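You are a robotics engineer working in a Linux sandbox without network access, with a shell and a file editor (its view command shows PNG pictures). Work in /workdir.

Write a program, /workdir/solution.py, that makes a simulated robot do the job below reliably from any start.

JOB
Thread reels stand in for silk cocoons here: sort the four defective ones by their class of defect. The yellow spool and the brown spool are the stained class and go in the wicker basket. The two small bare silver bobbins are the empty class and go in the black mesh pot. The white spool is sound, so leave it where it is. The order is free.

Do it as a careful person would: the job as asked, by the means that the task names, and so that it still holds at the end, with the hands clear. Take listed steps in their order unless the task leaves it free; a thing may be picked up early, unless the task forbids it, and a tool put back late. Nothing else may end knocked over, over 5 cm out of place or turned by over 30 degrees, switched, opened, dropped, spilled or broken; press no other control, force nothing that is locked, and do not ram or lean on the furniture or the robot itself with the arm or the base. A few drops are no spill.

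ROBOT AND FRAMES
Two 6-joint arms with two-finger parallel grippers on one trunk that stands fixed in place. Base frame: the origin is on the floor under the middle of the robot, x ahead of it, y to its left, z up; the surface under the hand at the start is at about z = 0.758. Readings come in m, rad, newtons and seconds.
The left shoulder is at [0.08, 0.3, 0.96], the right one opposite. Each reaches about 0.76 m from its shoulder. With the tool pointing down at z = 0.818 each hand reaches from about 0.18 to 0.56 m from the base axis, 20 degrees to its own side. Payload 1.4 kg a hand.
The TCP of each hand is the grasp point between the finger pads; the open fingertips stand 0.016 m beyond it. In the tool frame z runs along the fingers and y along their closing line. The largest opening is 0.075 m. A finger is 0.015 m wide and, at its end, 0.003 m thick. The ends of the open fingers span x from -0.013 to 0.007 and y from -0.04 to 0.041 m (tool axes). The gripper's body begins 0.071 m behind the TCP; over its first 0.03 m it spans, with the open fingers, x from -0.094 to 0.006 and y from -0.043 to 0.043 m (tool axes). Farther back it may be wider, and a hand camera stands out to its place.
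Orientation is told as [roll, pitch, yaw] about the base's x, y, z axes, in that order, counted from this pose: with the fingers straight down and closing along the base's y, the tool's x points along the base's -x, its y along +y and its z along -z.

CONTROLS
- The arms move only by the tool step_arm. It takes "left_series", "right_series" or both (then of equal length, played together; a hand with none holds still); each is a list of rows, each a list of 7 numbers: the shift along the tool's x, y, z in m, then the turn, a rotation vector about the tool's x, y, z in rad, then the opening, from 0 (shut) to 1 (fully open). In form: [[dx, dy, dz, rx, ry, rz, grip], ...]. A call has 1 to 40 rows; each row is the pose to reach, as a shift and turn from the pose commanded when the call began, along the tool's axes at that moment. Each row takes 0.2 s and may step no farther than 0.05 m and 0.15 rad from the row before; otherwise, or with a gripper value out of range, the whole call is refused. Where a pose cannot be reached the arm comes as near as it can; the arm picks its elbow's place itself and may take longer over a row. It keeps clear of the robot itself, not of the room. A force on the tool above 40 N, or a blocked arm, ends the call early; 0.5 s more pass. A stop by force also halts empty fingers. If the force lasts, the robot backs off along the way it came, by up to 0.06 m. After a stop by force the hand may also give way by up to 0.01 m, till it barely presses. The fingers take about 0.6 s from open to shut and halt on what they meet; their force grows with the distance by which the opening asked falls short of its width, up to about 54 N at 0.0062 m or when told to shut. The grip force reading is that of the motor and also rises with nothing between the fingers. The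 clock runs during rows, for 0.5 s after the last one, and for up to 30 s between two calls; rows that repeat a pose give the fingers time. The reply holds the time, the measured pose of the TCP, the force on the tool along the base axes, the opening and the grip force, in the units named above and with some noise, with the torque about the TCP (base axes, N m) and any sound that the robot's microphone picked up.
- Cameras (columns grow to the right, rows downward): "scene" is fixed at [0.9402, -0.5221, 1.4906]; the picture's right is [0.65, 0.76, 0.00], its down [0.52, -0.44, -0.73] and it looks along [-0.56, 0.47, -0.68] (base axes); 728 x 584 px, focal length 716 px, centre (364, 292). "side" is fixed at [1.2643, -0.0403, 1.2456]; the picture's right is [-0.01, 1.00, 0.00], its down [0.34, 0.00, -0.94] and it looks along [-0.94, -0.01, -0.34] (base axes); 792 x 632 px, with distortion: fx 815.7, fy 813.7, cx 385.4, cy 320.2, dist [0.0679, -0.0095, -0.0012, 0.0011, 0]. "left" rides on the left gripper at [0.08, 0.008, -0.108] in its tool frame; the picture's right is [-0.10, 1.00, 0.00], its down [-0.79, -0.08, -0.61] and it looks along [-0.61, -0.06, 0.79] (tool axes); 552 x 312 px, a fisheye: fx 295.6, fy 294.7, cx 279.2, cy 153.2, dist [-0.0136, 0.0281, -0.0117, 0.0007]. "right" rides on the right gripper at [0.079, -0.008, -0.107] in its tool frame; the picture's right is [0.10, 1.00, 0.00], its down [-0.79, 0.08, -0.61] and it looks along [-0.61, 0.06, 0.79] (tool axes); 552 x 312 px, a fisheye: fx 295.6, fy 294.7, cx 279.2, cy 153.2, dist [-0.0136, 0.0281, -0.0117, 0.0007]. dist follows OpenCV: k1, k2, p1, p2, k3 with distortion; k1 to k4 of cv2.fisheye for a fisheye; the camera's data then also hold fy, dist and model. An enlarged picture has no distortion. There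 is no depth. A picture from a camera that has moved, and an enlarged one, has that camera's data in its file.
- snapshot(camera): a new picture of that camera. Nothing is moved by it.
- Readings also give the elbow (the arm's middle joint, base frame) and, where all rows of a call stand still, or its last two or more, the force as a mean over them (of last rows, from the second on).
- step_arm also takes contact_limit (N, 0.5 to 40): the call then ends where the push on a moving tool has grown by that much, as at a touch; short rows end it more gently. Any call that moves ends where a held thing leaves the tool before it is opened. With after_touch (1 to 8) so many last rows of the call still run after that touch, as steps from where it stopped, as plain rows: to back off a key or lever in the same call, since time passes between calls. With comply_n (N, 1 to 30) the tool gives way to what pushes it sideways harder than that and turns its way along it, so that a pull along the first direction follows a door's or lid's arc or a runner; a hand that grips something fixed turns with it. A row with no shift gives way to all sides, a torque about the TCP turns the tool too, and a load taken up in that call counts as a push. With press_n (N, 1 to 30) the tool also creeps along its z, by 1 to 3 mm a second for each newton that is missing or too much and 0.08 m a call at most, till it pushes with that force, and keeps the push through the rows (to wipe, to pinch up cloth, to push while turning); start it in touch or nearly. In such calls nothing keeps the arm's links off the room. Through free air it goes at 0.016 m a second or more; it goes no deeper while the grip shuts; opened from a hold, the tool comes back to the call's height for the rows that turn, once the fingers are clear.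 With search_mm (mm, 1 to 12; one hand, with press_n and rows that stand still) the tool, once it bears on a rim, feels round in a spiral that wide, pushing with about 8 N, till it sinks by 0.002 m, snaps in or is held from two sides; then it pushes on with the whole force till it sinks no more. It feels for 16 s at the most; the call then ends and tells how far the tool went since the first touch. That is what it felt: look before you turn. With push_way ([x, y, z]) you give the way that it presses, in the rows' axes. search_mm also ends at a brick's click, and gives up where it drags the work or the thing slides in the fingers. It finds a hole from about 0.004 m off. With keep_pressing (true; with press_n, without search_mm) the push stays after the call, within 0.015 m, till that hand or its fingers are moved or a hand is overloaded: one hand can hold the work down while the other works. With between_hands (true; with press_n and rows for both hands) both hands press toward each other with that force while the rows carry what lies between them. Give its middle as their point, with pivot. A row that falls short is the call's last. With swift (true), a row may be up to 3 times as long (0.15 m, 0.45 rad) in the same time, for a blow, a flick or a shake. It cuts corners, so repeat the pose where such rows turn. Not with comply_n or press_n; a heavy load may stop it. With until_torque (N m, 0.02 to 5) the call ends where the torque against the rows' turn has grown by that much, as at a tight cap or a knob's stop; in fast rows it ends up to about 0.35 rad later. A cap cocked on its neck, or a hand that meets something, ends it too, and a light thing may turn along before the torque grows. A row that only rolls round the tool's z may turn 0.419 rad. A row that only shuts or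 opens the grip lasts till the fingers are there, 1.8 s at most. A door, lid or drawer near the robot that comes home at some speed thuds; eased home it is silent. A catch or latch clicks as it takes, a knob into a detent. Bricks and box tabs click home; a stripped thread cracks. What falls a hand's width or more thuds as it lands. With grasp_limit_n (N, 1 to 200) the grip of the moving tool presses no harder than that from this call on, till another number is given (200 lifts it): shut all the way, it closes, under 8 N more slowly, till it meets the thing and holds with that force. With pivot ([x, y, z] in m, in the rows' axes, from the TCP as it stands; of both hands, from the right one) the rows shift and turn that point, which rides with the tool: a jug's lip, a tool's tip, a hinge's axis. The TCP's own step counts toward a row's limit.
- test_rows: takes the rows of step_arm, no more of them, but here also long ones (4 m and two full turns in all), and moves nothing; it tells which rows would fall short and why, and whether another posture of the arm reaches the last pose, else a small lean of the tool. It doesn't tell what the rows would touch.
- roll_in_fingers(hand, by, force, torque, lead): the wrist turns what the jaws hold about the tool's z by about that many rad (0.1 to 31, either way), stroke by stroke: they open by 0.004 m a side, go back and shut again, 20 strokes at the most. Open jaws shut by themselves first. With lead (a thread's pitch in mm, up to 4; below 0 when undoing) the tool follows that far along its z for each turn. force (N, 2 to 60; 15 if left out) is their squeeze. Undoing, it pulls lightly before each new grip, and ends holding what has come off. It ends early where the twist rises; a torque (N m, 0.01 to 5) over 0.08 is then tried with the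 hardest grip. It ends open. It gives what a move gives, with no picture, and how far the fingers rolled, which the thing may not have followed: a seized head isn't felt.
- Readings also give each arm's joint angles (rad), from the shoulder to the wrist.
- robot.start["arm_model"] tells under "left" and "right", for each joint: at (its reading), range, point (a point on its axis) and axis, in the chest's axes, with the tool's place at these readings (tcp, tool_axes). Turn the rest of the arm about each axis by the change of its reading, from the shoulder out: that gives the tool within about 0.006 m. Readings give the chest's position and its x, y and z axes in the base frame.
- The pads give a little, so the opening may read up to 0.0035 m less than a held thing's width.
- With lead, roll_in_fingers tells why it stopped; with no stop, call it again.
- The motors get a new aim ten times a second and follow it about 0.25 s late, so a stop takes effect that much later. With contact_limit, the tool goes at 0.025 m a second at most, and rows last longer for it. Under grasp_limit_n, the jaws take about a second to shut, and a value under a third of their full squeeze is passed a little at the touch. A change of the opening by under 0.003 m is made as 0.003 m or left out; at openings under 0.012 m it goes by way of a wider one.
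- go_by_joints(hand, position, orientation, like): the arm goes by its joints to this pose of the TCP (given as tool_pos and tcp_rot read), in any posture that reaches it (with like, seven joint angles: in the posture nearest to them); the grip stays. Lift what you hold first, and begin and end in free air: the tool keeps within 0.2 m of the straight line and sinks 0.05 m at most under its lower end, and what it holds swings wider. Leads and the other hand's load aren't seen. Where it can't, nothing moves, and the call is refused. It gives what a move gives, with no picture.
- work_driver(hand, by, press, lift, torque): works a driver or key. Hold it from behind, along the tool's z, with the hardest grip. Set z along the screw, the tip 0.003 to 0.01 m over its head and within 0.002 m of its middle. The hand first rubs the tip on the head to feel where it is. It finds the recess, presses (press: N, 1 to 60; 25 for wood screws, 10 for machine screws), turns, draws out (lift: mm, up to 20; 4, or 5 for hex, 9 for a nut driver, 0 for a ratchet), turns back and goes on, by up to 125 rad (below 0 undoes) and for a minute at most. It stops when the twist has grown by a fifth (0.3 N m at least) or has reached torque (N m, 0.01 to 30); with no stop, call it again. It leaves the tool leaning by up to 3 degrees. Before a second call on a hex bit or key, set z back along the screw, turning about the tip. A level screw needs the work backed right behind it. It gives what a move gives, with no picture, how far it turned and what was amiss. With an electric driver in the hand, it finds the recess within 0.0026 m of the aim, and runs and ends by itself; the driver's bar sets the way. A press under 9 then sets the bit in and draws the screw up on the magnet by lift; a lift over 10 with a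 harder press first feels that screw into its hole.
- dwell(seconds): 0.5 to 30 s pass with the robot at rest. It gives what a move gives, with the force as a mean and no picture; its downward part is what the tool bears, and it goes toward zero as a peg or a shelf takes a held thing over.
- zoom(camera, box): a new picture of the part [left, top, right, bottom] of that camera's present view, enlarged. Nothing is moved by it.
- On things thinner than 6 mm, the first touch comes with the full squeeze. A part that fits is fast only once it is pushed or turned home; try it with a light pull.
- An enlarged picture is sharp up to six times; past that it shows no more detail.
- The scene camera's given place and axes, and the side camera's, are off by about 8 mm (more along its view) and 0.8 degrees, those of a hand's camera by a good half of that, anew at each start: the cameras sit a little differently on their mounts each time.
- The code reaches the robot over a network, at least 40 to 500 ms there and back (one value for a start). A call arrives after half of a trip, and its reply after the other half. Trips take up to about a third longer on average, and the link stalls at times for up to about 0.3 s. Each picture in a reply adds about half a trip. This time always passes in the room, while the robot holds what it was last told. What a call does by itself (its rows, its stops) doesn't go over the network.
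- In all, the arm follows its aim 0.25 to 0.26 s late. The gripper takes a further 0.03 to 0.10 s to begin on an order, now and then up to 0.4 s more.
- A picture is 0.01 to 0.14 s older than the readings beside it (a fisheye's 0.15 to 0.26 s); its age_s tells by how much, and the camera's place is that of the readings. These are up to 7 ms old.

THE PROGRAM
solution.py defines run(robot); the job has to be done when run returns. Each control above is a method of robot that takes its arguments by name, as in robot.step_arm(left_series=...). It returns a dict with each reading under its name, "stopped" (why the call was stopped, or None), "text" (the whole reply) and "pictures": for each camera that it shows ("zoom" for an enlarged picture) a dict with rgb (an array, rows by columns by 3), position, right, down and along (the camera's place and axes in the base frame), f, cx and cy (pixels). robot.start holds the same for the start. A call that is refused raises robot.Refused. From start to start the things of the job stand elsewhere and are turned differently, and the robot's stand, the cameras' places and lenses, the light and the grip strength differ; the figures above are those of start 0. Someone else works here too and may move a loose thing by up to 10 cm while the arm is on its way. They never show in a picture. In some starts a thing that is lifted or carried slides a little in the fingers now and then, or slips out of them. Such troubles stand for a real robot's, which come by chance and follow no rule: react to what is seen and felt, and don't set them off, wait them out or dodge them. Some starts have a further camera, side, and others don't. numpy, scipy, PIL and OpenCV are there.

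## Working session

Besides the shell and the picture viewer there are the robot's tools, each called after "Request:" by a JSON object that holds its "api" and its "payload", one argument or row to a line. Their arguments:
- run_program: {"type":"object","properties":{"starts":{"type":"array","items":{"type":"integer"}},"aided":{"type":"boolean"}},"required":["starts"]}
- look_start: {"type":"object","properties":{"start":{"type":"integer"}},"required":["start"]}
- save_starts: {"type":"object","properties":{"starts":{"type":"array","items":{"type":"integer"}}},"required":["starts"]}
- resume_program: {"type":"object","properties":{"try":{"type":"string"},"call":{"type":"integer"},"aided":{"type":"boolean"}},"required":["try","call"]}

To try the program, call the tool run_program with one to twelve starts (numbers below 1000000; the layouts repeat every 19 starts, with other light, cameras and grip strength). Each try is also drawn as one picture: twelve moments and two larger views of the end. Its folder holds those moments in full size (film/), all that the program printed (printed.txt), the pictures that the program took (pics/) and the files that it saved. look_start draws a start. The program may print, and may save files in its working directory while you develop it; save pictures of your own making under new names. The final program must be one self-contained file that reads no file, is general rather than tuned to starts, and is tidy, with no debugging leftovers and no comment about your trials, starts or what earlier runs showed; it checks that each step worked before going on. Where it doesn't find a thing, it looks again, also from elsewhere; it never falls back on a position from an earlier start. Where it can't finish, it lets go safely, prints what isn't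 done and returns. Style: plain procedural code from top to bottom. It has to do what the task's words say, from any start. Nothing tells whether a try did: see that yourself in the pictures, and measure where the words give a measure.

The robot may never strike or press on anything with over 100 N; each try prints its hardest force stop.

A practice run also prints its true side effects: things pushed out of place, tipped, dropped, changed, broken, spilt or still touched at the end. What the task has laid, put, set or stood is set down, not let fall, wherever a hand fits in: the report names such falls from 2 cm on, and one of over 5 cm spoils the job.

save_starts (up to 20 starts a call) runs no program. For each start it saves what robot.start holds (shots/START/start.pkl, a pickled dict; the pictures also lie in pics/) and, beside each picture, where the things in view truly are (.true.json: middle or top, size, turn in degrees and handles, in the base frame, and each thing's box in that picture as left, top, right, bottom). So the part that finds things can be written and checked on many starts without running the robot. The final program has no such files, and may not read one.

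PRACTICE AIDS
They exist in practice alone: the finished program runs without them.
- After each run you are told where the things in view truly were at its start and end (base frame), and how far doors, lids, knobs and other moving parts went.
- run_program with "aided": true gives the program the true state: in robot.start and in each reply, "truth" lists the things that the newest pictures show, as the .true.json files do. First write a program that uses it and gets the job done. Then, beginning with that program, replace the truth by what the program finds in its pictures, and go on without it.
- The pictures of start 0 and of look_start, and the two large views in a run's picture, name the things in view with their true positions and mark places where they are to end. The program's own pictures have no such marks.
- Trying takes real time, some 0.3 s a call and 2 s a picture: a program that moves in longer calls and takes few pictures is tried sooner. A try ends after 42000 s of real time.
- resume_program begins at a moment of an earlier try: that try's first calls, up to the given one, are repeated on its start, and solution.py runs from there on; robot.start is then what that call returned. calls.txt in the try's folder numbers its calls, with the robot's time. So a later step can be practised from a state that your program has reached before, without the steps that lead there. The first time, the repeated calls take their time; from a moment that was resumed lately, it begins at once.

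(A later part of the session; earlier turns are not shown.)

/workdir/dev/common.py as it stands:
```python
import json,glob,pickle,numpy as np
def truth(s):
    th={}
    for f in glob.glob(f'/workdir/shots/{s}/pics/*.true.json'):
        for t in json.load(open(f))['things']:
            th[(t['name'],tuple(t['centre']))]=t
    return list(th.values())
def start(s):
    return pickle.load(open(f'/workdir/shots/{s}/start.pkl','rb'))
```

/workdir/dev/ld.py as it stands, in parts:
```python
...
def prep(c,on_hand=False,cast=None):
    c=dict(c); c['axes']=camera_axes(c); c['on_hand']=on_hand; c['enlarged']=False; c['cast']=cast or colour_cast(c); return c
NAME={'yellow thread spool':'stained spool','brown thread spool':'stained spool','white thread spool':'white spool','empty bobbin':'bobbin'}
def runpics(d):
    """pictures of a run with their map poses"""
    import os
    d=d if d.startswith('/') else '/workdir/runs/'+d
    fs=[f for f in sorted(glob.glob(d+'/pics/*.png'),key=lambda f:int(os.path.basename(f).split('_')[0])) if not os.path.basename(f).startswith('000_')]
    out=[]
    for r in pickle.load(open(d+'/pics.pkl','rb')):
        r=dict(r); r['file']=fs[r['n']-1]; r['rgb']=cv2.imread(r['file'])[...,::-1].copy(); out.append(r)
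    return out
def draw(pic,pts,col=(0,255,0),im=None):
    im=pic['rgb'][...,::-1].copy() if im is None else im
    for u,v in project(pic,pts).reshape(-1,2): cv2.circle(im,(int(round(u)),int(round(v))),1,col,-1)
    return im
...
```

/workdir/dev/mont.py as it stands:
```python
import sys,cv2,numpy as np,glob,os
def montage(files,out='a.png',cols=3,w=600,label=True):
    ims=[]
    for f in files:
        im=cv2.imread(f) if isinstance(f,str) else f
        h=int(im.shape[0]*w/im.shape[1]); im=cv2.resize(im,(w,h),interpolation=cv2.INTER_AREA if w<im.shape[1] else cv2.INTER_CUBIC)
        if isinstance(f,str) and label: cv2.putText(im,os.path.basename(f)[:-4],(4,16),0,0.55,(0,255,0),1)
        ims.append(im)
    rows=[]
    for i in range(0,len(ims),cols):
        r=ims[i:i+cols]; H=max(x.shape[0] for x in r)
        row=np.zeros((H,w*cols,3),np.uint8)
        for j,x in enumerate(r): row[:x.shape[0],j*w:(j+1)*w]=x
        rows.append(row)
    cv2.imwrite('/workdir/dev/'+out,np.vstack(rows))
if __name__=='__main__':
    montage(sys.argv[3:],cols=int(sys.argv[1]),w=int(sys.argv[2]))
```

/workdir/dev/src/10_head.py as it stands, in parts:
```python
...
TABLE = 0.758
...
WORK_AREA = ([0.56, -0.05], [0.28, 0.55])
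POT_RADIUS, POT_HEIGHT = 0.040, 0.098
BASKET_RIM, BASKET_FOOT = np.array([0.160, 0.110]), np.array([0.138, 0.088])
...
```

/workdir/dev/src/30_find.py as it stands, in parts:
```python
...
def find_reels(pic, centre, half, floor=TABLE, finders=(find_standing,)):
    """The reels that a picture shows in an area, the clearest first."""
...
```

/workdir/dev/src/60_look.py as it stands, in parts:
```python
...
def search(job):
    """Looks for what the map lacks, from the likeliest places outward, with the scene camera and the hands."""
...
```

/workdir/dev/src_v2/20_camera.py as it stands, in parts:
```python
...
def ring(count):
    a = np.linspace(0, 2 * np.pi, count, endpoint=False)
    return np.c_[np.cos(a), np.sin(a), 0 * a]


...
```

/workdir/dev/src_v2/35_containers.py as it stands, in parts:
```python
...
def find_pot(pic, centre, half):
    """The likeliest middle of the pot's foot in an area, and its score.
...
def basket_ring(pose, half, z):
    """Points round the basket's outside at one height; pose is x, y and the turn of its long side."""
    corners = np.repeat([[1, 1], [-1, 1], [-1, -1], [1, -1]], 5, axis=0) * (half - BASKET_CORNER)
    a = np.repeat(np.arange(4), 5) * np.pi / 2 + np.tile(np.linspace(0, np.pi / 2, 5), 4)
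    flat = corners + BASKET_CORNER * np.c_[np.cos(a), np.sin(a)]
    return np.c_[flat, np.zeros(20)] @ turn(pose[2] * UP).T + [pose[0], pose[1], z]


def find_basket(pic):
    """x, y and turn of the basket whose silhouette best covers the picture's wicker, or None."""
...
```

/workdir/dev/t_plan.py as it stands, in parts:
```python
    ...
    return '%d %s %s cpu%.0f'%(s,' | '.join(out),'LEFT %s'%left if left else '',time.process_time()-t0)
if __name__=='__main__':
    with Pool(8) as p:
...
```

Request:
{"api": "save_starts", "payload": {
  "starts": [79,80,81,82,83,84,85,86,87,88,89,90,91,92,93,94,95,96,97,98]
}}

```text
shots/79: start.pkl, pics/000_scene.true.json, pics/000_right.true.json, pics/000_left.true.json, pics/000_side.true.json
shots/80: start.pkl, pics/000_scene.true.json, pics/000_right.true.json, pics/000_left.true.json, pics/000_side.true.json
shots/81: start.pkl, pics/000_scene.true.json, pics/000_right.true.json, pics/000_left.true.json, pics/000_side.true.json
shots/82: start.pkl, pics/000_scene.true.json, pics/000_right.true.json, pics/000_left.true.json, pics/000_side.true.json
shots/83: start.pkl, pics/000_scene.true.json, pics/000_right.true.json, pics/000_left.true.json, pics/000_side.true.json
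shots/84: start.pkl, pics/000_scene.true.json, pics/000_right.true.json, pics/000_left.true.json, pics/000_side.true.json
shots/85: start.pkl, pics/000_scene.true.json, pics/000_right.true.json, pics/000_left.true.json, pics/000_side.true.json
shots/86: start.pkl, pics/000_scene.true.json, pics/000_right.true.json, pics/000_left.true.json, pics/000_side.true.json
shots/87: start.pkl, pics/000_scene.true.json, pics/000_right.true.json, pics/000_left.true.json, pics/000_side.true.json
shots/88: start.pkl, pics/000_scene.true.json, pics/000_right.true.json, pics/000_left.true.json, pics/000_side.true.json
shots/89: start.pkl, pics/000_scene.true.json, pics/000_right.true.json, pics/000_left.true.json, pics/000_side.true.json
shots/90: start.pkl, pics/000_scene.true.json, pics/000_right.true.json, pics/000_left.true.json, pics/000_side.true.json
shots/91: start.pkl, pics/000_scene.true.json, pics/000_right.true.json, pics/000_left.true.json, pics/000_side.true.json
shots/92: start.pkl, pics/000_scene.true.json, pics/000_right.true.json, pics/000_left.true.json, pics/000_side.true.json
shots/93: start.pkl, pics/000_scene.true.json, pics/000_right.true.json, pics/000_left.true.json, pics/000_side.true.json
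shots/94: start.pkl, pics/000_scene.true.json, pics/000_right.true.json, pics/000_left.true.json, pics/000_side.true.json
shots/95: start.pkl, pics/000_scene.true.json, pics/000_right.true.json, pics/000_left.true.json, pics/000_side.true.json
shots/96: start.pkl, pics/000_scene.true.json, pics/000_right.true.json, pics/000_left.true.json, pics/000_side.true.json
shots/97: start.pkl, pics/000_scene.true.json, pics/000_right.true.json, pics/000_left.true.json, pics/000_side.true.json
shots/98: start.pkl, pics/000_scene.true.json, pics/000_right.true.json, pics/000_left.true.json, pics/000_side.true.json
```

```bash
cd /workdir/dev; cat > t_scene.py <<'E'
from ld import *
from multiprocessing import Pool
def one(s):
    st=start(s); T=truth(s); p=prep(st['pictures']['scene'])
    g=lambda n:[x for x in T if n in x['name']]
    R=find_reels(p,*WORK_AREA)
    TT=[x for x in T if x['name'] in NAME and x['centre'][2]<0.79]
    pot,sc=find_pot(p,*WORK_AREA); b=find_basket(p); tb=g('basket')[0]
    d0=np.array(g('pot')[0]['centre'])-pot; d0[2]=0
    devs=[]; false=[]; W=[]; S=[]; got=set()
    for r in R:
        i=int(np.argmin([np.linalg.norm(np.array(x['centre'])-r['centre']-d0) for x in TT])); x=TT[i]; d=np.array(x['centre'])-r['centre']
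        if np.linalg.norm(d-d0)<.02 and (NAME[x['name']]=='bobbin')==(r['kind']=='bobbin'):
            devs.append(d); got.add(i)
            if 'spool' in x['name']: (W if 'white' in x['name'] else S).append(round(float(r['stain']),2))
        else: false.append((r['kind'][:3],round(float(r['support']),2)))
    d=np.median(devs,0)
    pe=np.linalg.norm((d0-d)[:2])*1e3; be=np.linalg.norm((np.array(tb['centre'][:2])-b[:2]-d[:2]))*1e3 if b is not None else 999; ba=abs((np.degrees(b[2])-tb['yaw']+90)%180-90) if b is not None else 99
    odd=false or len(got)<5 or pe>8 or sc<0.5 or be>10 or ba>4 or W and W[0]>0.15 or min(S+[1])<0.27 or np.linalg.norm(d)>0.04
    return W,S,odd and '%d miss %s false %s W%s S%s off %.0f pot %.0f %.2f basket %.0f %.0f'%(s,[TT[i]['name'][:2] for i in range(len(TT)) if i not in got],false,W,S,np.linalg.norm(d)*1e3,pe,sc,be,ba)
if __name__=='__main__':
    WW=[];SS=[]
    with Pool(2) as P:
        for W,S,l in P.imap(one,range(int(sys.argv[1]),int(sys.argv[2]))):
            WW+=W;SS+=S
            if l: print(l.replace("'",""))
    print(np.percentile(WW,[0,50,95,100]),np.percentile(SS,[0,5,50]))
E
time python3 t_scene.py 0 99
```

```text
0 miss [] false [(bob, 0.61)] W[0.0] S[0.43, 0.35] off 18 pot 4 0.70 basket 9 1
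3 miss [] false [(bob, 0.56)] W[0.04] S[0.55, 0.4] off 30 pot 7 0.47 basket 16 2
4 miss [] false [(bob, 0.56)] W[0.02] S[0.4, 0.3] off 13 pot 3 0.60 basket 3 0
5 miss [] false [] W[0.06] S[0.32, 0.49] off 24 pot 4 0.61 basket 14 0
6 miss [] false [(bob, 0.64)] W[0.03] S[0.4, 0.31] off 30 pot 4 0.61 basket 6 1
7 miss [] false [] W[0.07] S[0.46, 0.28] off 15 pot 3 0.58 basket 11 0
8 miss [] false [] W[0.03] S[0.42, 0.24] off 4 pot 3 0.61 basket 2 0
11 miss [] false [] W[0.04] S[0.58, 0.44] off 14 pot 4 0.81 basket 10 1
18 miss [] false [] W[0.03] S[0.33, 0.43] off 14 pot 6 0.48 basket 7 1
19 miss [] false [] W[0.04] S[0.5, 0.31] off 2 pot 6 0.67 basket 999 99
21 miss [] false [] W[0.04] S[0.58, 0.45] off 44 pot 11 0.75 basket 16 1
23 miss [] false [] W[0.06] S[0.45, 0.42] off 22 pot 10 0.57 basket 19 0
26 miss [] false [] W[0.02] S[0.31, 0.31] off 30 pot 3 0.61 basket 13 1
30 miss [] false [] W[0.08] S[0.3, 0.45] off 10 pot 1 0.48 basket 6 1
33 miss [] false [(bob, 0.63)] W[0.02] S[0.37, 0.3] off 10 pot 3 0.59 basket 5 2
40 miss [] false [] W[0.05] S[0.32, 0.25] off 10 pot 2 0.64 basket 6 0
42 miss [] false [] W[0.08] S[0.49, 0.46] off 27 pot 7 0.64 basket 20 2
43 miss [] false [(bob, 0.55)] W[0.07] S[0.45, 0.41] off 33 pot 3 0.59 basket 13 0
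44 miss [br] false [] W[0.08] S[0.54] off 16 pot 2 0.66 basket 5 1
45 miss [] false [] W[0.19] S[0.71, 0.5] off 29 pot 4 0.75 basket 72 2
46 miss [] false [] W[0.02] S[0.34, 0.35] off 1 pot 8 0.65 basket 12 0
47 miss [] false [] W[0.12] S[0.55, 0.75] off 18 pot 11 0.70 basket 13 0
48 miss [] false [(bob, 0.74), (bob, 0.56)] W[0.03] S[0.29, 0.28] off 26 pot 6 0.68 basket 13 1
51 miss [] false [] W[0.05] S[0.3, 0.5] off 20 pot 5 0.60 basket 10 1
52 miss [em] false [] W[0.1] S[0.41, 0.57] off 17 pot 2 0.32 basket 10 1
55 miss [] false [(bob, 0.62)] W[0.17] S[0.64, 0.55] off 9 pot 4 0.69 basket 9 0
56 miss [] false [] W[0.02] S[0.55, 0.46] off 33 pot 12 0.60 basket 16 1
57 miss [] false [] W[0.04] S[0.53, 0.34] off 28 pot 4 0.48 basket 4 1
65 miss [] false [(bob, 0.69)] W[0.07] S[0.45, 0.44] off 18 pot 4 0.82 basket 9 1
66 miss [em, ye, wh] false [(whi, 0.79), (sta, 0.79), (bob, 0.92)] W[] S[0.5] off 51 pot 12 0.59 basket 14 1
68 miss [] false [] W[0.19] S[0.72, 0.57] off 19 pot 4 0.68 basket 4 1
69 miss [] false [] W[0.05] S[0.46, 0.44] off 23 pot 7 0.80 basket 12 0
71 miss [] false [] W[0.05] S[0.58, 0.37] off 5 pot 3 0.38 basket 10 1
75 miss [] false [] W[0.02] S[0.28, 0.26] off 30 pot 3 0.50 basket 6 0
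78 miss [] false [] W[0.05] S[0.46, 0.3] off 12 pot 3 0.62 basket 12 1
81 miss [] false [] W[0.02] S[0.29, 0.41] off 29 pot 4 0.61 basket 13 0
85 miss [] false [] W[0.07] S[0.44, 0.62] off 21 pot 8 0.47 basket 12 0
88 miss [] false [] W[0.05] S[0.36, 0.25] off 2 pot 3 0.52 basket 7 0
89 miss [] false [] W[0.04] S[0.36, 0.54] off 28 pot 8 0.67 basket 11 1
90 miss [] false [] W[0.05] S[0.53, 0.41] off 20 pot 1 0.27 basket 8 1
93 miss [] false [(bob, 0.6)] W[0.05] S[0.33, 0.4] off 6 pot 8 0.57 basket 11 0
98 miss [] false [] W[0.16] S[0.39, 0.33] off 11 pot 1 0.69 basket 3 1
[0.    0.05  0.131 0.19 ] [0.24 0.28 0.41]
real	1m19.416s
user	2m29.062s
sys	0m5.346s
```

```bash
cd /workdir/dev; cat > t_show.py <<'E'
from ld import *
fs=[]
for s in map(int,sys.argv[1:]):
    st=start(s); p=prep(st['pictures']['scene']); im=p['rgb'][...,::-1].copy()
    b=find_basket(p); pot,sc=find_pot(p,*WORK_AREA)
    if b is not None: draw(p,basket_ring(b,BASKET_RIM,TABLE+0.095),im=im)
    draw(p,pot+POT_RADIUS*ring(12),(255,255,0),im=im)
    f='/tmp/s%d.png'%s; cv2.imwrite(f,im); fs.append(f); print(s,np.round(p['cast'],2),p['position'],p['f'])
montage(fs,cols=3,w=560)
E
python3 t_show.py 19 45 52 90 66 44
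```

```text
19 [-0.08 -0.02] [0.173 0.444 1.609] 668.7
45 [0.08 0.08] [0.771 0.625 1.597] 704.8
52 [0.01 0.03] [0.591 0.62  1.508] 637.3
90 [-0.01 -0.02] [0.728 0.605 1.491] 668.8
66 [-0.03  0.  ] [0.946 0.675 1.418] 799.0
44 [0.05 0.07] [0.954 0.429 1.569] 802.3
```

View /workdir/dev/a.png

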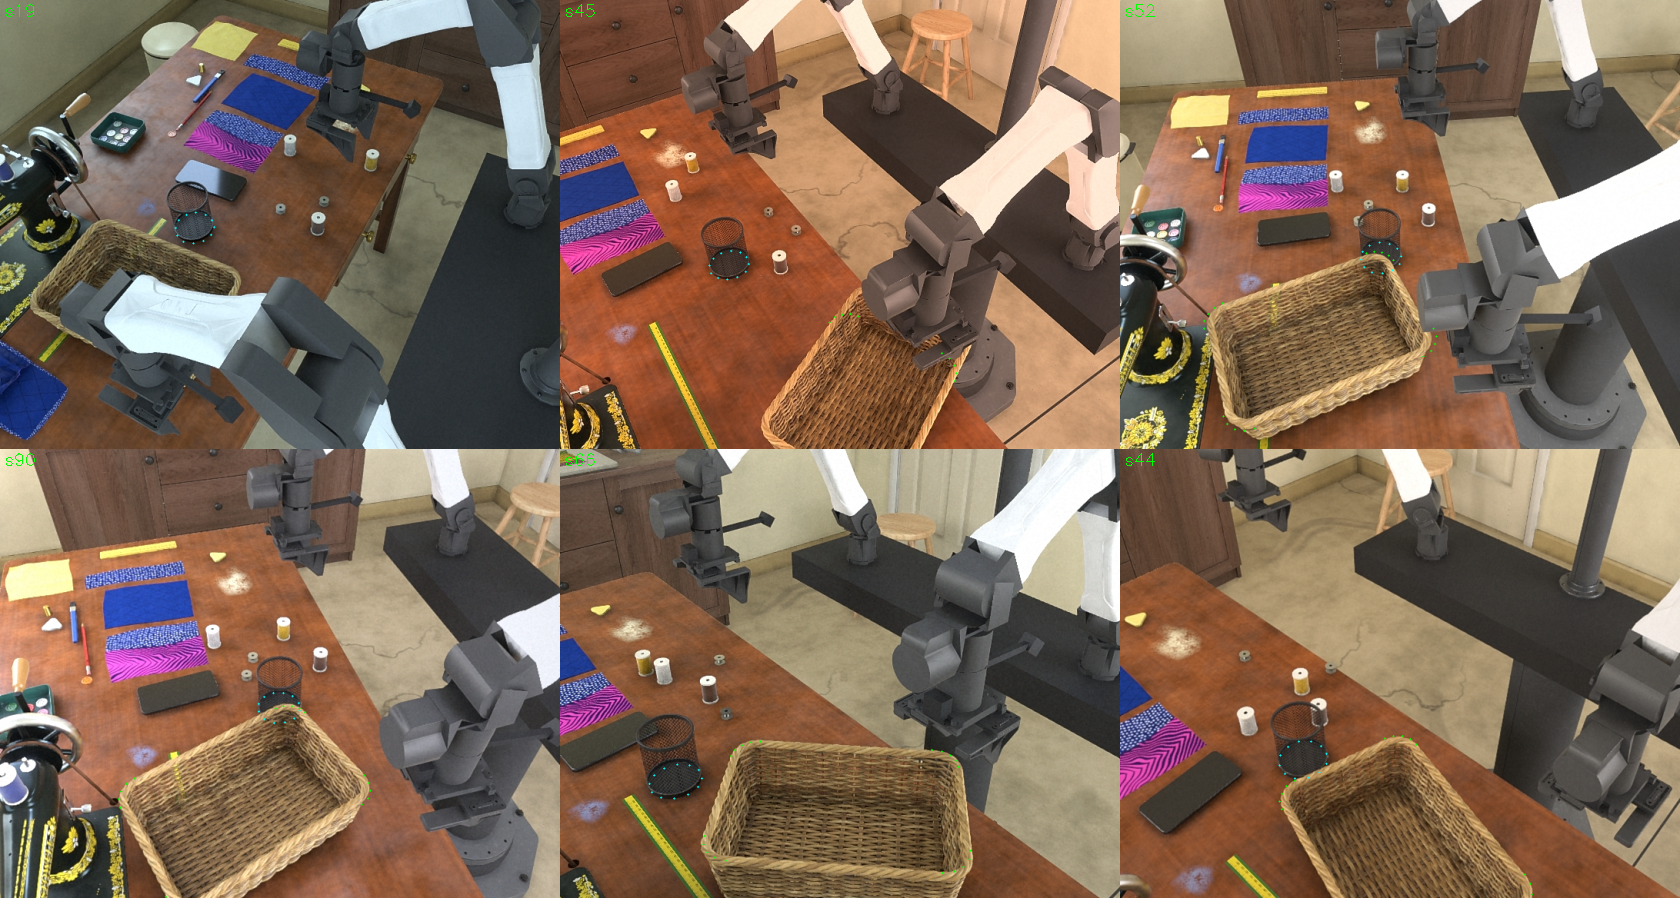

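```bash
cd /workdir/dev; cat > t_bask.py <<'E'
import sys,re,glob,numpy as np
from common import truth
num=lambda s:np.array([float(x) for x in re.findall(r'-?\d+\.?\d*(?:e-?\d+)?',s)])
for d in sorted(sum((glob.glob('/workdir/runs/'+a) for a in sys.argv[1:]),[])):
    L=open(d+'/log.txt').read().splitlines(); T=truth(int(d.split('start')[1])%19)
    tb=[t for t in T if 'basket' in t['name']][0]; out=[]; place=None
    for l in L:
        if l.startswith('survey'):
            if place is not None and place[2]>0.76 and last is not None:
                e=(last[:2]-tb['centre'][:2])-(place[:2]-b[:2]); out.append('(%d %d a%d gap%d)'%(*(e*1e3),(np.degrees(b[2])-tb['yaw']+90)%180-90,gap*1e3))
            b=num(l)[:3]; place=None; last=None
        if l.startswith('end') and 'place' in l: place=num(l)[:3]; gap=num(l)[-1]
        if 'TRUTH' in l and re.search('(brown|yellow) thread',l) and abs(num(l)[2]-0.787)<0.02 and place is not None and np.linalg.norm(num(l)[:2]-place[:2])<0.08: last=num(l)[:3]
    g=[l for l in L if l.startswith('gauge')]
    print(d.split('/')[-1],*out,g[0][5:] if g else '')
E
python3 t_bask.py '010_*' '011_*'
```

```text
010_start10 (3 0 a0 gap18) (1 0 a0 gap29)  [-0.0033 -0.0063 -0.0021] [ 0.0023 -0.0025  0.0033]
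010_start11 (7 3 a0 gap37) (3 4 a0 gap32)  [-0.0158 -0.0149 -0.0153] [0.0234 0.0064 0.0153]
010_start12 (3 9 a0 gap26) (1 4 a0 gap33)  [-0.0083 -0.0052 -0.0089] [ 0.0036 -0.0049  0.0083]
010_start13 (11 -5 a0 gap36) (3 -4 a0 gap30)  [-0.0073 -0.0059 -0.0043] [0.0063 0.0027 0.0059]
010_start14 (2 -2 a0 gap26)  [-0.0098 -0.0085 -0.0111] [ 0.0064 -0.0027  0.0098]
010_start15 (2 0 a0 gap17)  [-0.0053 -0.0079 -0.0052] [0.0036 0.0046 0.0053]
010_start16 (3 -5 a2 gap29) (-3 -4 a2 gap29)  [-0.0059 -0.0082 -0.0092] [ 0.0054 -0.001   0.0082]
010_start17 (2 3 a0 gap27) (5 2 a0 gap20)  [-0.0046 -0.0053 -0.0049] [ 0.0003 -0.0062  0.0049]
010_start18 (-9 -10 a0 gap28) (-2 -11 a0 gap32)  [-0.017  -0.0165 -0.0153] [0.0102 0.0074 0.0165]
010_start7 (12 5 a0 gap42) (7 3 a0 gap29)  [-0.0055 -0.0079 -0.0079] [0.0051 0.0017 0.0079]
010_start8 (7 -3 a0 gap35) (14 -13 a0 gap28)  [ 0.0008 -0.0009 -0.0016] [0.0005 0.0001 0.0009]
010_start9 (9 0 a0 gap32) (14 0 a0 gap37)  [-0.0076 -0.0079 -0.0066] [0.0049 0.0017 0.0076]
011_start19 (1 -1 a0 gap39) (-5 -1 a0 gap32)  [-0.0129 -0.0151 -0.0141] [-0.0052  0.0095  0.0141]
011_start21 (4 0 a0 gap33) (6 0 a0 gap29)  [0.0052 0.0052 0.0009] [-0.008  -0.0019 -0.0052]
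011_start27 (13 -6 a0 gap26) (9 1 a0 gap20)  [-0.0117 -0.0156 -0.0089] [ 0.0042 -0.0058  0.0117]
011_start29 (4 -3 a0 gap28) (6 -4 a-1 gap22)  [-0.0037 -0.0048 -0.003 ] [ 0.0023 -0.0016  0.0037]
011_start30 (2 2 a0 gap35) (8 4 a0 gap28)  [-0.0194 -0.019  -0.0204] [0.0131 0.0031 0.0194]
011_start33 (6 -5 a-1 gap27) (8 -9 a-1 gap15)  [-0.0065 -0.0087 -0.0044] [ 0.0032 -0.0046  0.0065]
011_start34 (-1 8 a0 gap26) (2 5 a0 gap16)  [-0.01   -0.0103 -0.0113] [ 0.0078 -0.0108  0.0103]
011_start35 (-2 -7 a0 gap34) (4 -2 a0 gap22)  [-0.0003  0.0002 -0.0042] [0.0003 0.0002 0.0003]
```

Request:
{"api": "run_program", "payload": {
  "starts": [45,52,90,66,44,42],
  "aided": true
}}

```text
start 45: the program ran to its end; ended at 267 s after 162 calls; force stops 0; side effects: none; picture: runs/016_start45/film.png
truly, at the start (base frame, m): empty bobbin middle [0.42, -0.133, 0.764], turned 68.0 degrees; pen pot middle [0.58, -0.129, 0.807], turned -81.0 degrees; empty bobbin middle [0.443, -0.218, 0.764], turned 152.0 degrees; brown thread spool middle [0.499, -0.058, 0.779], turned 157.0 degrees; finished-work basket middle [0.52, 0.287, 0.808], turned 26.0 degrees; yellow thread spool middle [0.523, -0.463, 0.779], turned -105.0 degrees; white thread spool middle [0.598, -0.388, 0.779], turned 84.0 degrees; middle table drawer middle [0.511, -0.3, 0.666], slid to 0.0 (shut 0.0, open 0.24); mobile phone middle [0.735, -0.215, 0.762], turned -86.0 degrees; right table drawer middle [0.511, -0.58, 0.666], slid to 0.0 (shut 0.0, open 0.24); cut ankara piece middle [0.763, -0.357, 0.758], its own corners [[0.663, -0.282, 0.758], [0.664, -0.429, 0.758], [0.86, -0.429, 0.758], [0.859, -0.281, 0.759]], 100% lying open; yellow marking chalk middle [0.567, -0.678, 0.761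], turned -140.0 degrees; quilted lining piece middle [0.762, -0.526, 0.759], its own corners [[0.666, -0.446, 0.758], [0.658, -0.594, 0.758], [0.856, -0.605, 0.759], [0.863, -0.456, 0.759]], 100% lying open
truly, at the end (base frame, m): empty bobbin middle [0.587, -0.112, 0.771], turned 101.0 degrees; pen pot middle [0.58, -0.129, 0.807], turned -81.0 degrees; empty bobbin middle [0.558, -0.139, 0.771], turned 132.0 degrees; brown thread spool middle [0.586, 0.309, 0.787], turned -147.0 degrees; finished-work basket middle [0.52, 0.287, 0.808], turned 26.0 degrees; yellow thread spool middle [0.537, 0.296, 0.787], turned 15.0 degrees; white thread spool middle [0.598, -0.388, 0.779], turned 84.0 degrees; right table drawer middle [0.511, -0.58, 0.666], slid to 0.0 (shut 0.0, open 0.24); yellow marking chalk middle [0.567, -0.678, 0.761], turned -140.0 degrees; left table drawer middle [0.511, 0.7, 0.666], slid to 0.0 (shut 0.0, open 0.24)
truly, parts that move: middle table drawer slides from 0 (shut) to 240 (open) mm: 0 at the start, 0 to 0 on the way, 0 at the end; right table drawer slides from 0 (shut) to 240 (open) mm: 0 at the start, 0 to 0 on the way, 0 at the end; left table drawer slides from 0 (shut) to 240 (open) mm: 0 at the start, 0 to 0 on the way, 0 at the end; stitch length lever turns from 30 (shut) to -28 (open) degrees: 22 at the start, 22 to 22 on the way, 22 at the end; thread take-up lever slides from -35 (shut) to 12 (open) mm: -0 at the start, -0 to -0 on the way, -0 at the end; needle bar slides from -3 (shut) to 29 (open) mm: 7.7 at the start, 7.7 to 7.7 on the way, 7.7 at the end; foot pressure screw turns from -180 (shut) to 180 (open) degrees: 0 at the start, 0 to 0 on the way, 0 at the end; thread tension dial turns from -120 (shut) to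 120 (open) degrees: 0 at the start, 0 to 0 on the way, 0 at the end

start 52: the program ran to its end; ended at 270 s after 172 calls; force stops 0; side effects: none; picture: runs/016_start52/film.png
truly, at the start (base frame, m): empty bobbin middle [0.597, -0.12, 0.764], turned -168.0 degrees; pen pot middle [0.557, -0.022, 0.807], turned 18.0 degrees; empty bobbin middle [0.572, -0.168, 0.764], turned 23.0 degrees; brown thread spool middle [0.447, -0.106, 0.779], turned 50.0 degrees; finished-work basket middle [0.672, 0.195, 0.808], turned -162.0 degrees; yellow thread spool middle [0.49, -0.22, 0.779], turned 5.0 degrees; white thread spool middle [0.64, -0.238, 0.779], turned 178.0 degrees; middle table drawer middle [0.511, -0.2, 0.666], slid to 0.0 (shut 0.0, open 0.24); right table drawer middle [0.511, -0.48, 0.666], slid to 0.0 (shut 0.0, open 0.24); yellow marking chalk middle [0.567, -0.578, 0.761], turned -140.0 degrees; cut ankara piece middle [0.763, -0.257, 0.758], its own corners [[0.663, -0.182, 0.758], [0.664, -0.329, 0.758], [0.86, -0.329, 0.758], [0.859, -0.181, 0.759]], 100% lying open; mobile phone middle [0.735, -0.115, 0.762], turned -86.0 degrees; quilted lining piece middle [0.762, -0.426, 0.759], its own corners [[0.666, -0.346, 0.758], [0.658, -0.494, 0.758], [0.856, -0.505, 0.759], [0.863, -0.356, 0.759]], 100% lying open
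truly, at the end (base frame, m): empty bobbin middle [0.532, -0.018, 0.768], turned 93.0 degrees; pen pot middle [0.557, -0.022, 0.807], turned 18.0 degrees; empty bobbin middle [0.547, -0.006, 0.771], turned 35.0 degrees; brown thread spool middle [0.601, 0.157, 0.787], turned 116.0 degrees; finished-work basket middle [0.672, 0.195, 0.808], turned -162.0 degrees; yellow thread spool middle [0.591, 0.202, 0.787], turned -10.0 degrees; white thread spool middle [0.64, -0.238, 0.779], turned 178.0 degrees; yellow marking chalk middle [0.567, -0.578, 0.761], turned -140.0 degrees; right table drawer middle [0.511, -0.48, 0.666], slid to 0.0 (shut 0.0, open 0.24)
truly, parts that move: middle table drawer slides from 0 (shut) to 240 (open) mm: 0 at the start, 0 to 0 on the way, 0 at the end; right table drawer slides from 0 (shut) to 240 (open) mm: 0 at the start, 0 to 0 on the way, 0 at the end; stitch length lever turns from 30 (shut) to -28 (open) degrees: 22 at the start, 22 to 22 on the way, 22 at the end; winder spindle turns from 0 (shut) to 360 (open) degrees: 0 at the start, 0 to 0 on the way, 0 at the end; hand wheel turns from 0 (shut) to 360 (open) degrees: -0 at the start, -0 to -0 on the way, -0 at the end; hand crank turns from 0 (shut) to 360 (open) degrees: -0 at the start, -0 to -0 on the way, -0 at the end; bobbin winder lever turns from 0 (shut) to 50 (open) degrees: 0 at the start, 0 to 0 on the way, 0 at the end

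start 90: the program ran to its end; ended at 270 s after 169 calls; force stops 0; side effects: none; picture: runs/016_start90/film.png
truly, at the start (base frame, m): empty bobbin middle [0.597, -0.12, 0.764], turned -168.0 degrees; pen pot middle [0.557, -0.022, 0.807], turned 18.0 degrees; empty bobbin middle [0.572, -0.168, 0.764], turned 23.0 degrees; brown thread spool middle [0.447, -0.106, 0.779], turned 50.0 degrees; finished-work basket middle [0.672, 0.195, 0.808], turned -162.0 degrees; yellow thread spool middle [0.49, -0.22, 0.779], turned 5.0 degrees; white thread spool middle [0.64, -0.238, 0.779], turned 178.0 degrees; middle table drawer middle [0.511, -0.2, 0.666], slid to 0.0 (shut 0.0, open 0.24); right table drawer middle [0.511, -0.48, 0.666], slid to 0.0 (shut 0.0, open 0.24); yellow marking chalk middle [0.567, -0.578, 0.761], turned -140.0 degrees; cut ankara piece middle [0.763, -0.257, 0.758], its own corners [[0.663, -0.182, 0.758], [0.664, -0.329, 0.758], [0.86, -0.329, 0.758], [0.859, -0.181, 0.759]], 100% lying open; quilted lining piece middle [0.762, -0.426, 0.759], its own corners [[0.666, -0.346, 0.758], [0.658, -0.494, 0.758], [0.856, -0.505, 0.759], [0.863, -0.356, 0.759]], 100% lying open; mobile phone middle [0.735, -0.115, 0.762], turned -86.0 degrees
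truly, at the end (base frame, m): empty bobbin middle [0.554, -0.025, 0.768], turned -171.0 degrees; pen pot middle [0.557, -0.022, 0.807], turned 18.0 degrees; empty bobbin middle [0.572, -0.008, 0.768], turned -104.0 degrees; brown thread spool middle [0.604, 0.169, 0.787], turned 129.0 degrees; finished-work basket middle [0.672, 0.195, 0.808], turned -162.0 degrees; yellow thread spool middle [0.596, 0.201, 0.787], turned -52.0 degrees; white thread spool middle [0.64, -0.238, 0.779], turned 178.0 degrees; yellow marking chalk middle [0.567, -0.578, 0.761], turned -140.0 degrees; right table drawer middle [0.511, -0.48, 0.666], slid to 0.0 (shut 0.0, open 0.24)
truly, parts that move: middle table drawer slides from 0 (shut) to 240 (open) mm: 0 at the start, 0 to 0 on the way, 0 at the end; right table drawer slides from 0 (shut) to 240 (open) mm: 0 at the start, 0 to 0 on the way, 0 at the end; stitch length lever turns from 30 (shut) to -28 (open) degrees: 22 at the start, 22 to 22 on the way, 22 at the end; winder spindle turns from 0 (shut) to 360 (open) degrees: 0 at the start, 0 to 0 on the way, 0 at the end; hand wheel turns from 0 (shut) to 360 (open) degrees: -0 at the start, -0 to -0 on the way, -0 at the end; bobbin winder lever turns from 0 (shut) to 50 (open) degrees: 0 at the start, 0 to 0 on the way, 0 at the end; hand crank turns from 0 (shut) to 360 (open) degrees: -0 at the start, -0 to -0 on the way, -0 at the end

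start 66: the program ran to its end; ended at 353 s after 212 calls; force stops 0; side effects: none; picture: runs/016_start66/film.png
truly, at the start (base frame, m): empty bobbin middle [0.548, -0.103, 0.764], turned 3.0 degrees; pen pot middle [0.694, -0.014, 0.807], turned -143.0 degrees; empty bobbin middle [0.467, -0.264, 0.764], turned 99.0 degrees; brown thread spool middle [0.545, -0.165, 0.779], turned 131.0 degrees; finished-work basket middle [0.587, 0.255, 0.808], turned 135.0 degrees; yellow thread spool middle [0.596, -0.323, 0.779], turned 166.0 degrees; white thread spool middle [0.581, -0.274, 0.779], turned 26.0 degrees; middle table drawer middle [0.511, -0.25, 0.666], slid to 0.0 (shut 0.0, open 0.24); right table drawer middle [0.511, -0.53, 0.666], slid to 0.0 (shut 0.0, open 0.24); yellow marking chalk middle [0.567, -0.628, 0.761], turned -140.0 degrees; mobile phone middle [0.735, -0.165, 0.762], turned -86.0 degrees; cut ankara piece middle [0.763, -0.307, 0.758], its own corners [[0.663, -0.232, 0.758], [0.664, -0.379, 0.758], [0.86, -0.379, 0.758], [0.859, -0.231, 0.759]], 100% lying open; quilted lining piece middle [0.762, -0.476, 0.759], its own corners [[0.666, -0.396, 0.758], [0.658, -0.544, 0.758], [0.856, -0.555, 0.759], [0.863, -0.406, 0.759]], 100% lying open
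truly, at the end (base frame, m): empty bobbin middle [0.695, -0.022, 0.768], turned 97.0 degrees; pen pot middle [0.694, -0.014, 0.807], turned -143.0 degrees; empty bobbin middle [0.711, -0.001, 0.771], turned 15.0 degrees; brown thread spool middle [0.535, 0.309, 0.787], turned 160.0 degrees; finished-work basket middle [0.587, 0.255, 0.808], turned 135.0 degrees; yellow thread spool middle [0.63, 0.218, 0.787], turned -107.0 degrees; white thread spool middle [0.581, -0.274, 0.779], turned 26.0 degrees; yellow marking chalk middle [0.567, -0.628, 0.761], turned -140.0 degrees; right table drawer middle [0.511, -0.53, 0.666], slid to 0.0 (shut 0.0, open 0.24); left table drawer middle [0.511, 0.75, 0.666], slid to 0.0 (shut 0.0, open 0.24)
truly, parts that move: middle table drawer slides from 0 (shut) to 240 (open) mm: 0 at the start, 0 to 0 on the way, 0 at the end; right table drawer slides from 0 (shut) to 240 (open) mm: 0 at the start, 0 to 0 on the way, 0 at the end; left table drawer slides from 0 (shut) to 240 (open) mm: 0 at the start, 0 to 0 on the way, 0 at the end; stitch length lever turns from 30 (shut) to -28 (open) degrees: 22 at the start, 22 to 22 on the way, 22 at the end; hand crank turns from 0 (shut) to 360 (open) degrees: -0 at the start, -0 to -0 on the way, -0 at the end; needle bar slides from -3 (shut) to 29 (open) mm: 7.7 at the start, 7.7 to 7.7 on the way, 7.7 at the end; foot pressure screw turns from -180 (shut) to 180 (open) degrees: 0 at the start, 0 to 0 on the way, 0 at the end; presser foot slides from 0 (shut) to 10 (open) mm: 1 at the start, 1 to 1 on the way, 1 at the end
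Looking again: the bobbin is not to be seen where it was

start 44: the program ran to its end; ended at 377 s after 213 calls; force stops 0; side effects: none; picture: runs/016_start44/film.png
truly, at the start (base frame, m): empty bobbin middle [0.483, -0.413, 0.764], turned 21.0 degrees; pen pot middle [0.574, -0.137, 0.807], turned -167.0 degrees; empty bobbin middle [0.392, -0.266, 0.764], turned -75.0 degrees; brown thread spool middle [0.496, -0.182, 0.779], turned 12.0 degrees; finished-work basket middle [0.623, 0.122, 0.808], turned -106.0 degrees; yellow thread spool middle [0.466, -0.264, 0.779], turned -72.0 degrees; white thread spool middle [0.593, -0.256, 0.779], turned -29.0 degrees; right table drawer middle [0.511, -0.58, 0.666], slid to 0.0 (shut 0.0, open 0.24); yellow marking chalk middle [0.567, -0.678, 0.761], turned -140.0 degrees
truly, at the end (base frame, m): empty bobbin middle [0.578, -0.115, 0.768], turned 125.0 degrees; pen pot middle [0.574, -0.137, 0.807], turned -167.0 degrees; empty bobbin middle [0.591, -0.15, 0.768], turned 145.0 degrees; brown thread spool middle [0.601, 0.123, 0.787], turned 20.0 degrees; finished-work basket middle [0.623, 0.122, 0.808], turned -106.0 degrees; yellow thread spool middle [0.615, 0.181, 0.787], turned -38.0 degrees; white thread spool middle [0.593, -0.256, 0.779], turned -29.0 degrees; right table drawer middle [0.511, -0.58, 0.666], slid to 0.0 (shut 0.0, open 0.24); yellow marking chalk middle [0.567, -0.678, 0.761], turned -140.0 degrees; left table drawer middle [0.511, 0.7, 0.666], slid to 0.0 (shut 0.0, open 0.24)
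truly, parts that move: right table drawer slides from 0 (shut) to 240 (open) mm: 0 at the start, 0 to 0 on the way, 0 at the end; left table drawer slides from 0 (shut) to 240 (open) mm: 0 at the start, 0 to 0 on the way, 0 at the end; middle table drawer slides from 0 (shut) to 240 (open) mm: 0 at the start, 0 to 0 on the way, 0 at the end; stitch length lever turns from 30 (shut) to -28 (open) degrees: 22 at the start, 22 to 22 on the way, 22 at the end; winder spindle turns from 0 (shut) to 360 (open) degrees: 0 at the start, 0 to 0 on the way, 0 at the end; foot pressure screw turns from -180 (shut) to 180 (open) degrees: 0 at the start, 0 to 0 on the way, 0 at the end; hand wheel turns from 0 (shut) to 360 (open) degrees: -0 at the start, -0 to -0 on the way, -0 at the end; bobbin winder lever turns from 0 (shut) to 50 (open) degrees: 0 at the start, 0 to 0 on the way, 0 at the end
Looking again: the bobbin is not to be seen where it was

start 42: the program ran to its end; ended at 374 s after 207 calls; force stops 0; side effects: none; picture: runs/016_start42/film.png
truly, at the start (base frame, m): empty bobbin middle [0.517, -0.34, 0.764], turned 164.0 degrees; pen pot middle [0.677, -0.078, 0.807], turned -123.0 degrees; empty bobbin middle [0.539, -0.095, 0.764], turned 90.0 degrees; brown thread spool middle [0.517, -0.201, 0.779], turned 170.0 degrees; finished-work basket middle [0.584, 0.194, 0.808], turned 109.0 degrees; yellow thread spool middle [0.506, -0.42, 0.779], turned 129.0 degrees; white thread spool middle [0.677, -0.318, 0.779], turned 31.0 degrees; right table drawer middle [0.561, -0.58, 0.666], slid to 0.0 (shut 0.0, open 0.24)
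truly, at the end (base frame, m): empty bobbin middle [0.701, -0.069, 0.768], turned -59.0 degrees; pen pot middle [0.677, -0.078, 0.807], turned -123.0 degrees; empty bobbin middle [0.661, -0.071, 0.768], turned 95.0 degrees; brown thread spool middle [0.611, 0.132, 0.787], turned 170.0 degrees; finished-work basket middle [0.584, 0.194, 0.808], turned 109.0 degrees; yellow thread spool middle [0.566, 0.188, 0.787], turned -99.0 degrees; white thread spool middle [0.677, -0.318, 0.779], turned 31.0 degrees; right table drawer middle [0.561, -0.58, 0.666], slid to 0.0 (shut 0.0, open 0.24); yellow marking chalk middle [0.617, -0.678, 0.761], turned -140.0 degrees; left table drawer middle [0.561, 0.7, 0.666], slid to 0.0 (shut 0.0, open 0.24)
truly, parts that move: right table drawer slides from 0 (shut) to 240 (open) mm: 0 at the start, 0 to 0 on the way, 0 at the end; left table drawer slides from 0 (shut) to 240 (open) mm: 0 at the start, 0 to 0 on the way, 0 at the end; middle table drawer slides from 0 (shut) to 240 (open) mm: 0 at the start, 0 to 0 on the way, 0 at the end; stitch length lever turns from 30 (shut) to -28 (open) degrees: 22 at the start, 22 to 22 on the way, 22 at the end; winder spindle turns from 0 (shut) to 360 (open) degrees: 0 at the start, 0 to 0 on the way, 0 at the end; hand wheel turns from 0 (shut) to 360 (open) degrees: -0 at the start, -0 to -0 on the way, -0 at the end; needle bar slides from -3 (shut) to 29 (open) mm: 7.7 at the start, 7.7 to 7.7 on the way, 7.7 at the end; bobbin winder lever turns from 0 (shut) to 50 (open) degrees: 0 at the start, 0 to 0 on the way, 0 at the end
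Looking again: the bobbin is not to be seen where it was
```

```bash
cd /workdir/dev; ls; wc -l src/*; cat build.sh
```

```text
a.png
b.png
build.sh
calib1.py
cam.py
common.py
devtrace.py
explib.py
fails.py
fr.py
geo.py
kin.py
ld.py
lg.sh
m0.png
m1.png
m2.png
mont.py
o1.txt
o2.txt
src
src_v1
src_v2
st.py
sub.py
t_bask.py
t_col.py
t_col2.py
t_cont.py
t_cont2.py
t_fit.py
t_moved.py
t_plan.py
t_plan2.py
t_pot.py
t_pot2.py
t_reels.py
t_rim.py
t_scene.py
t_show.py
t_tip.py
   48 src/10_head.py
  139 src/20_camera.py
  152 src/30_find.py
   89 src/35_containers.py
  301 src/40_plan.py
   92 src/50_move.py
  287 src/60_look.py
  207 src/70_task.py
 1315 total
#!/bin/bash
# build.sh [final]
cd /workdir/dev
if [ "$1" = final ]; then cat src/*.py | grep -v '^\s*trace(\|# trace($' > ../solution.py; else cat src/*.py devtrace.py > ../solution.py; fi
if [ "$1" = fake ]; then sed -i 's/^FAKE = False/FAKE = True/' ../solution.py; fi
python3 -m py_compile ../solution.py && wc -l ../solution.py
```

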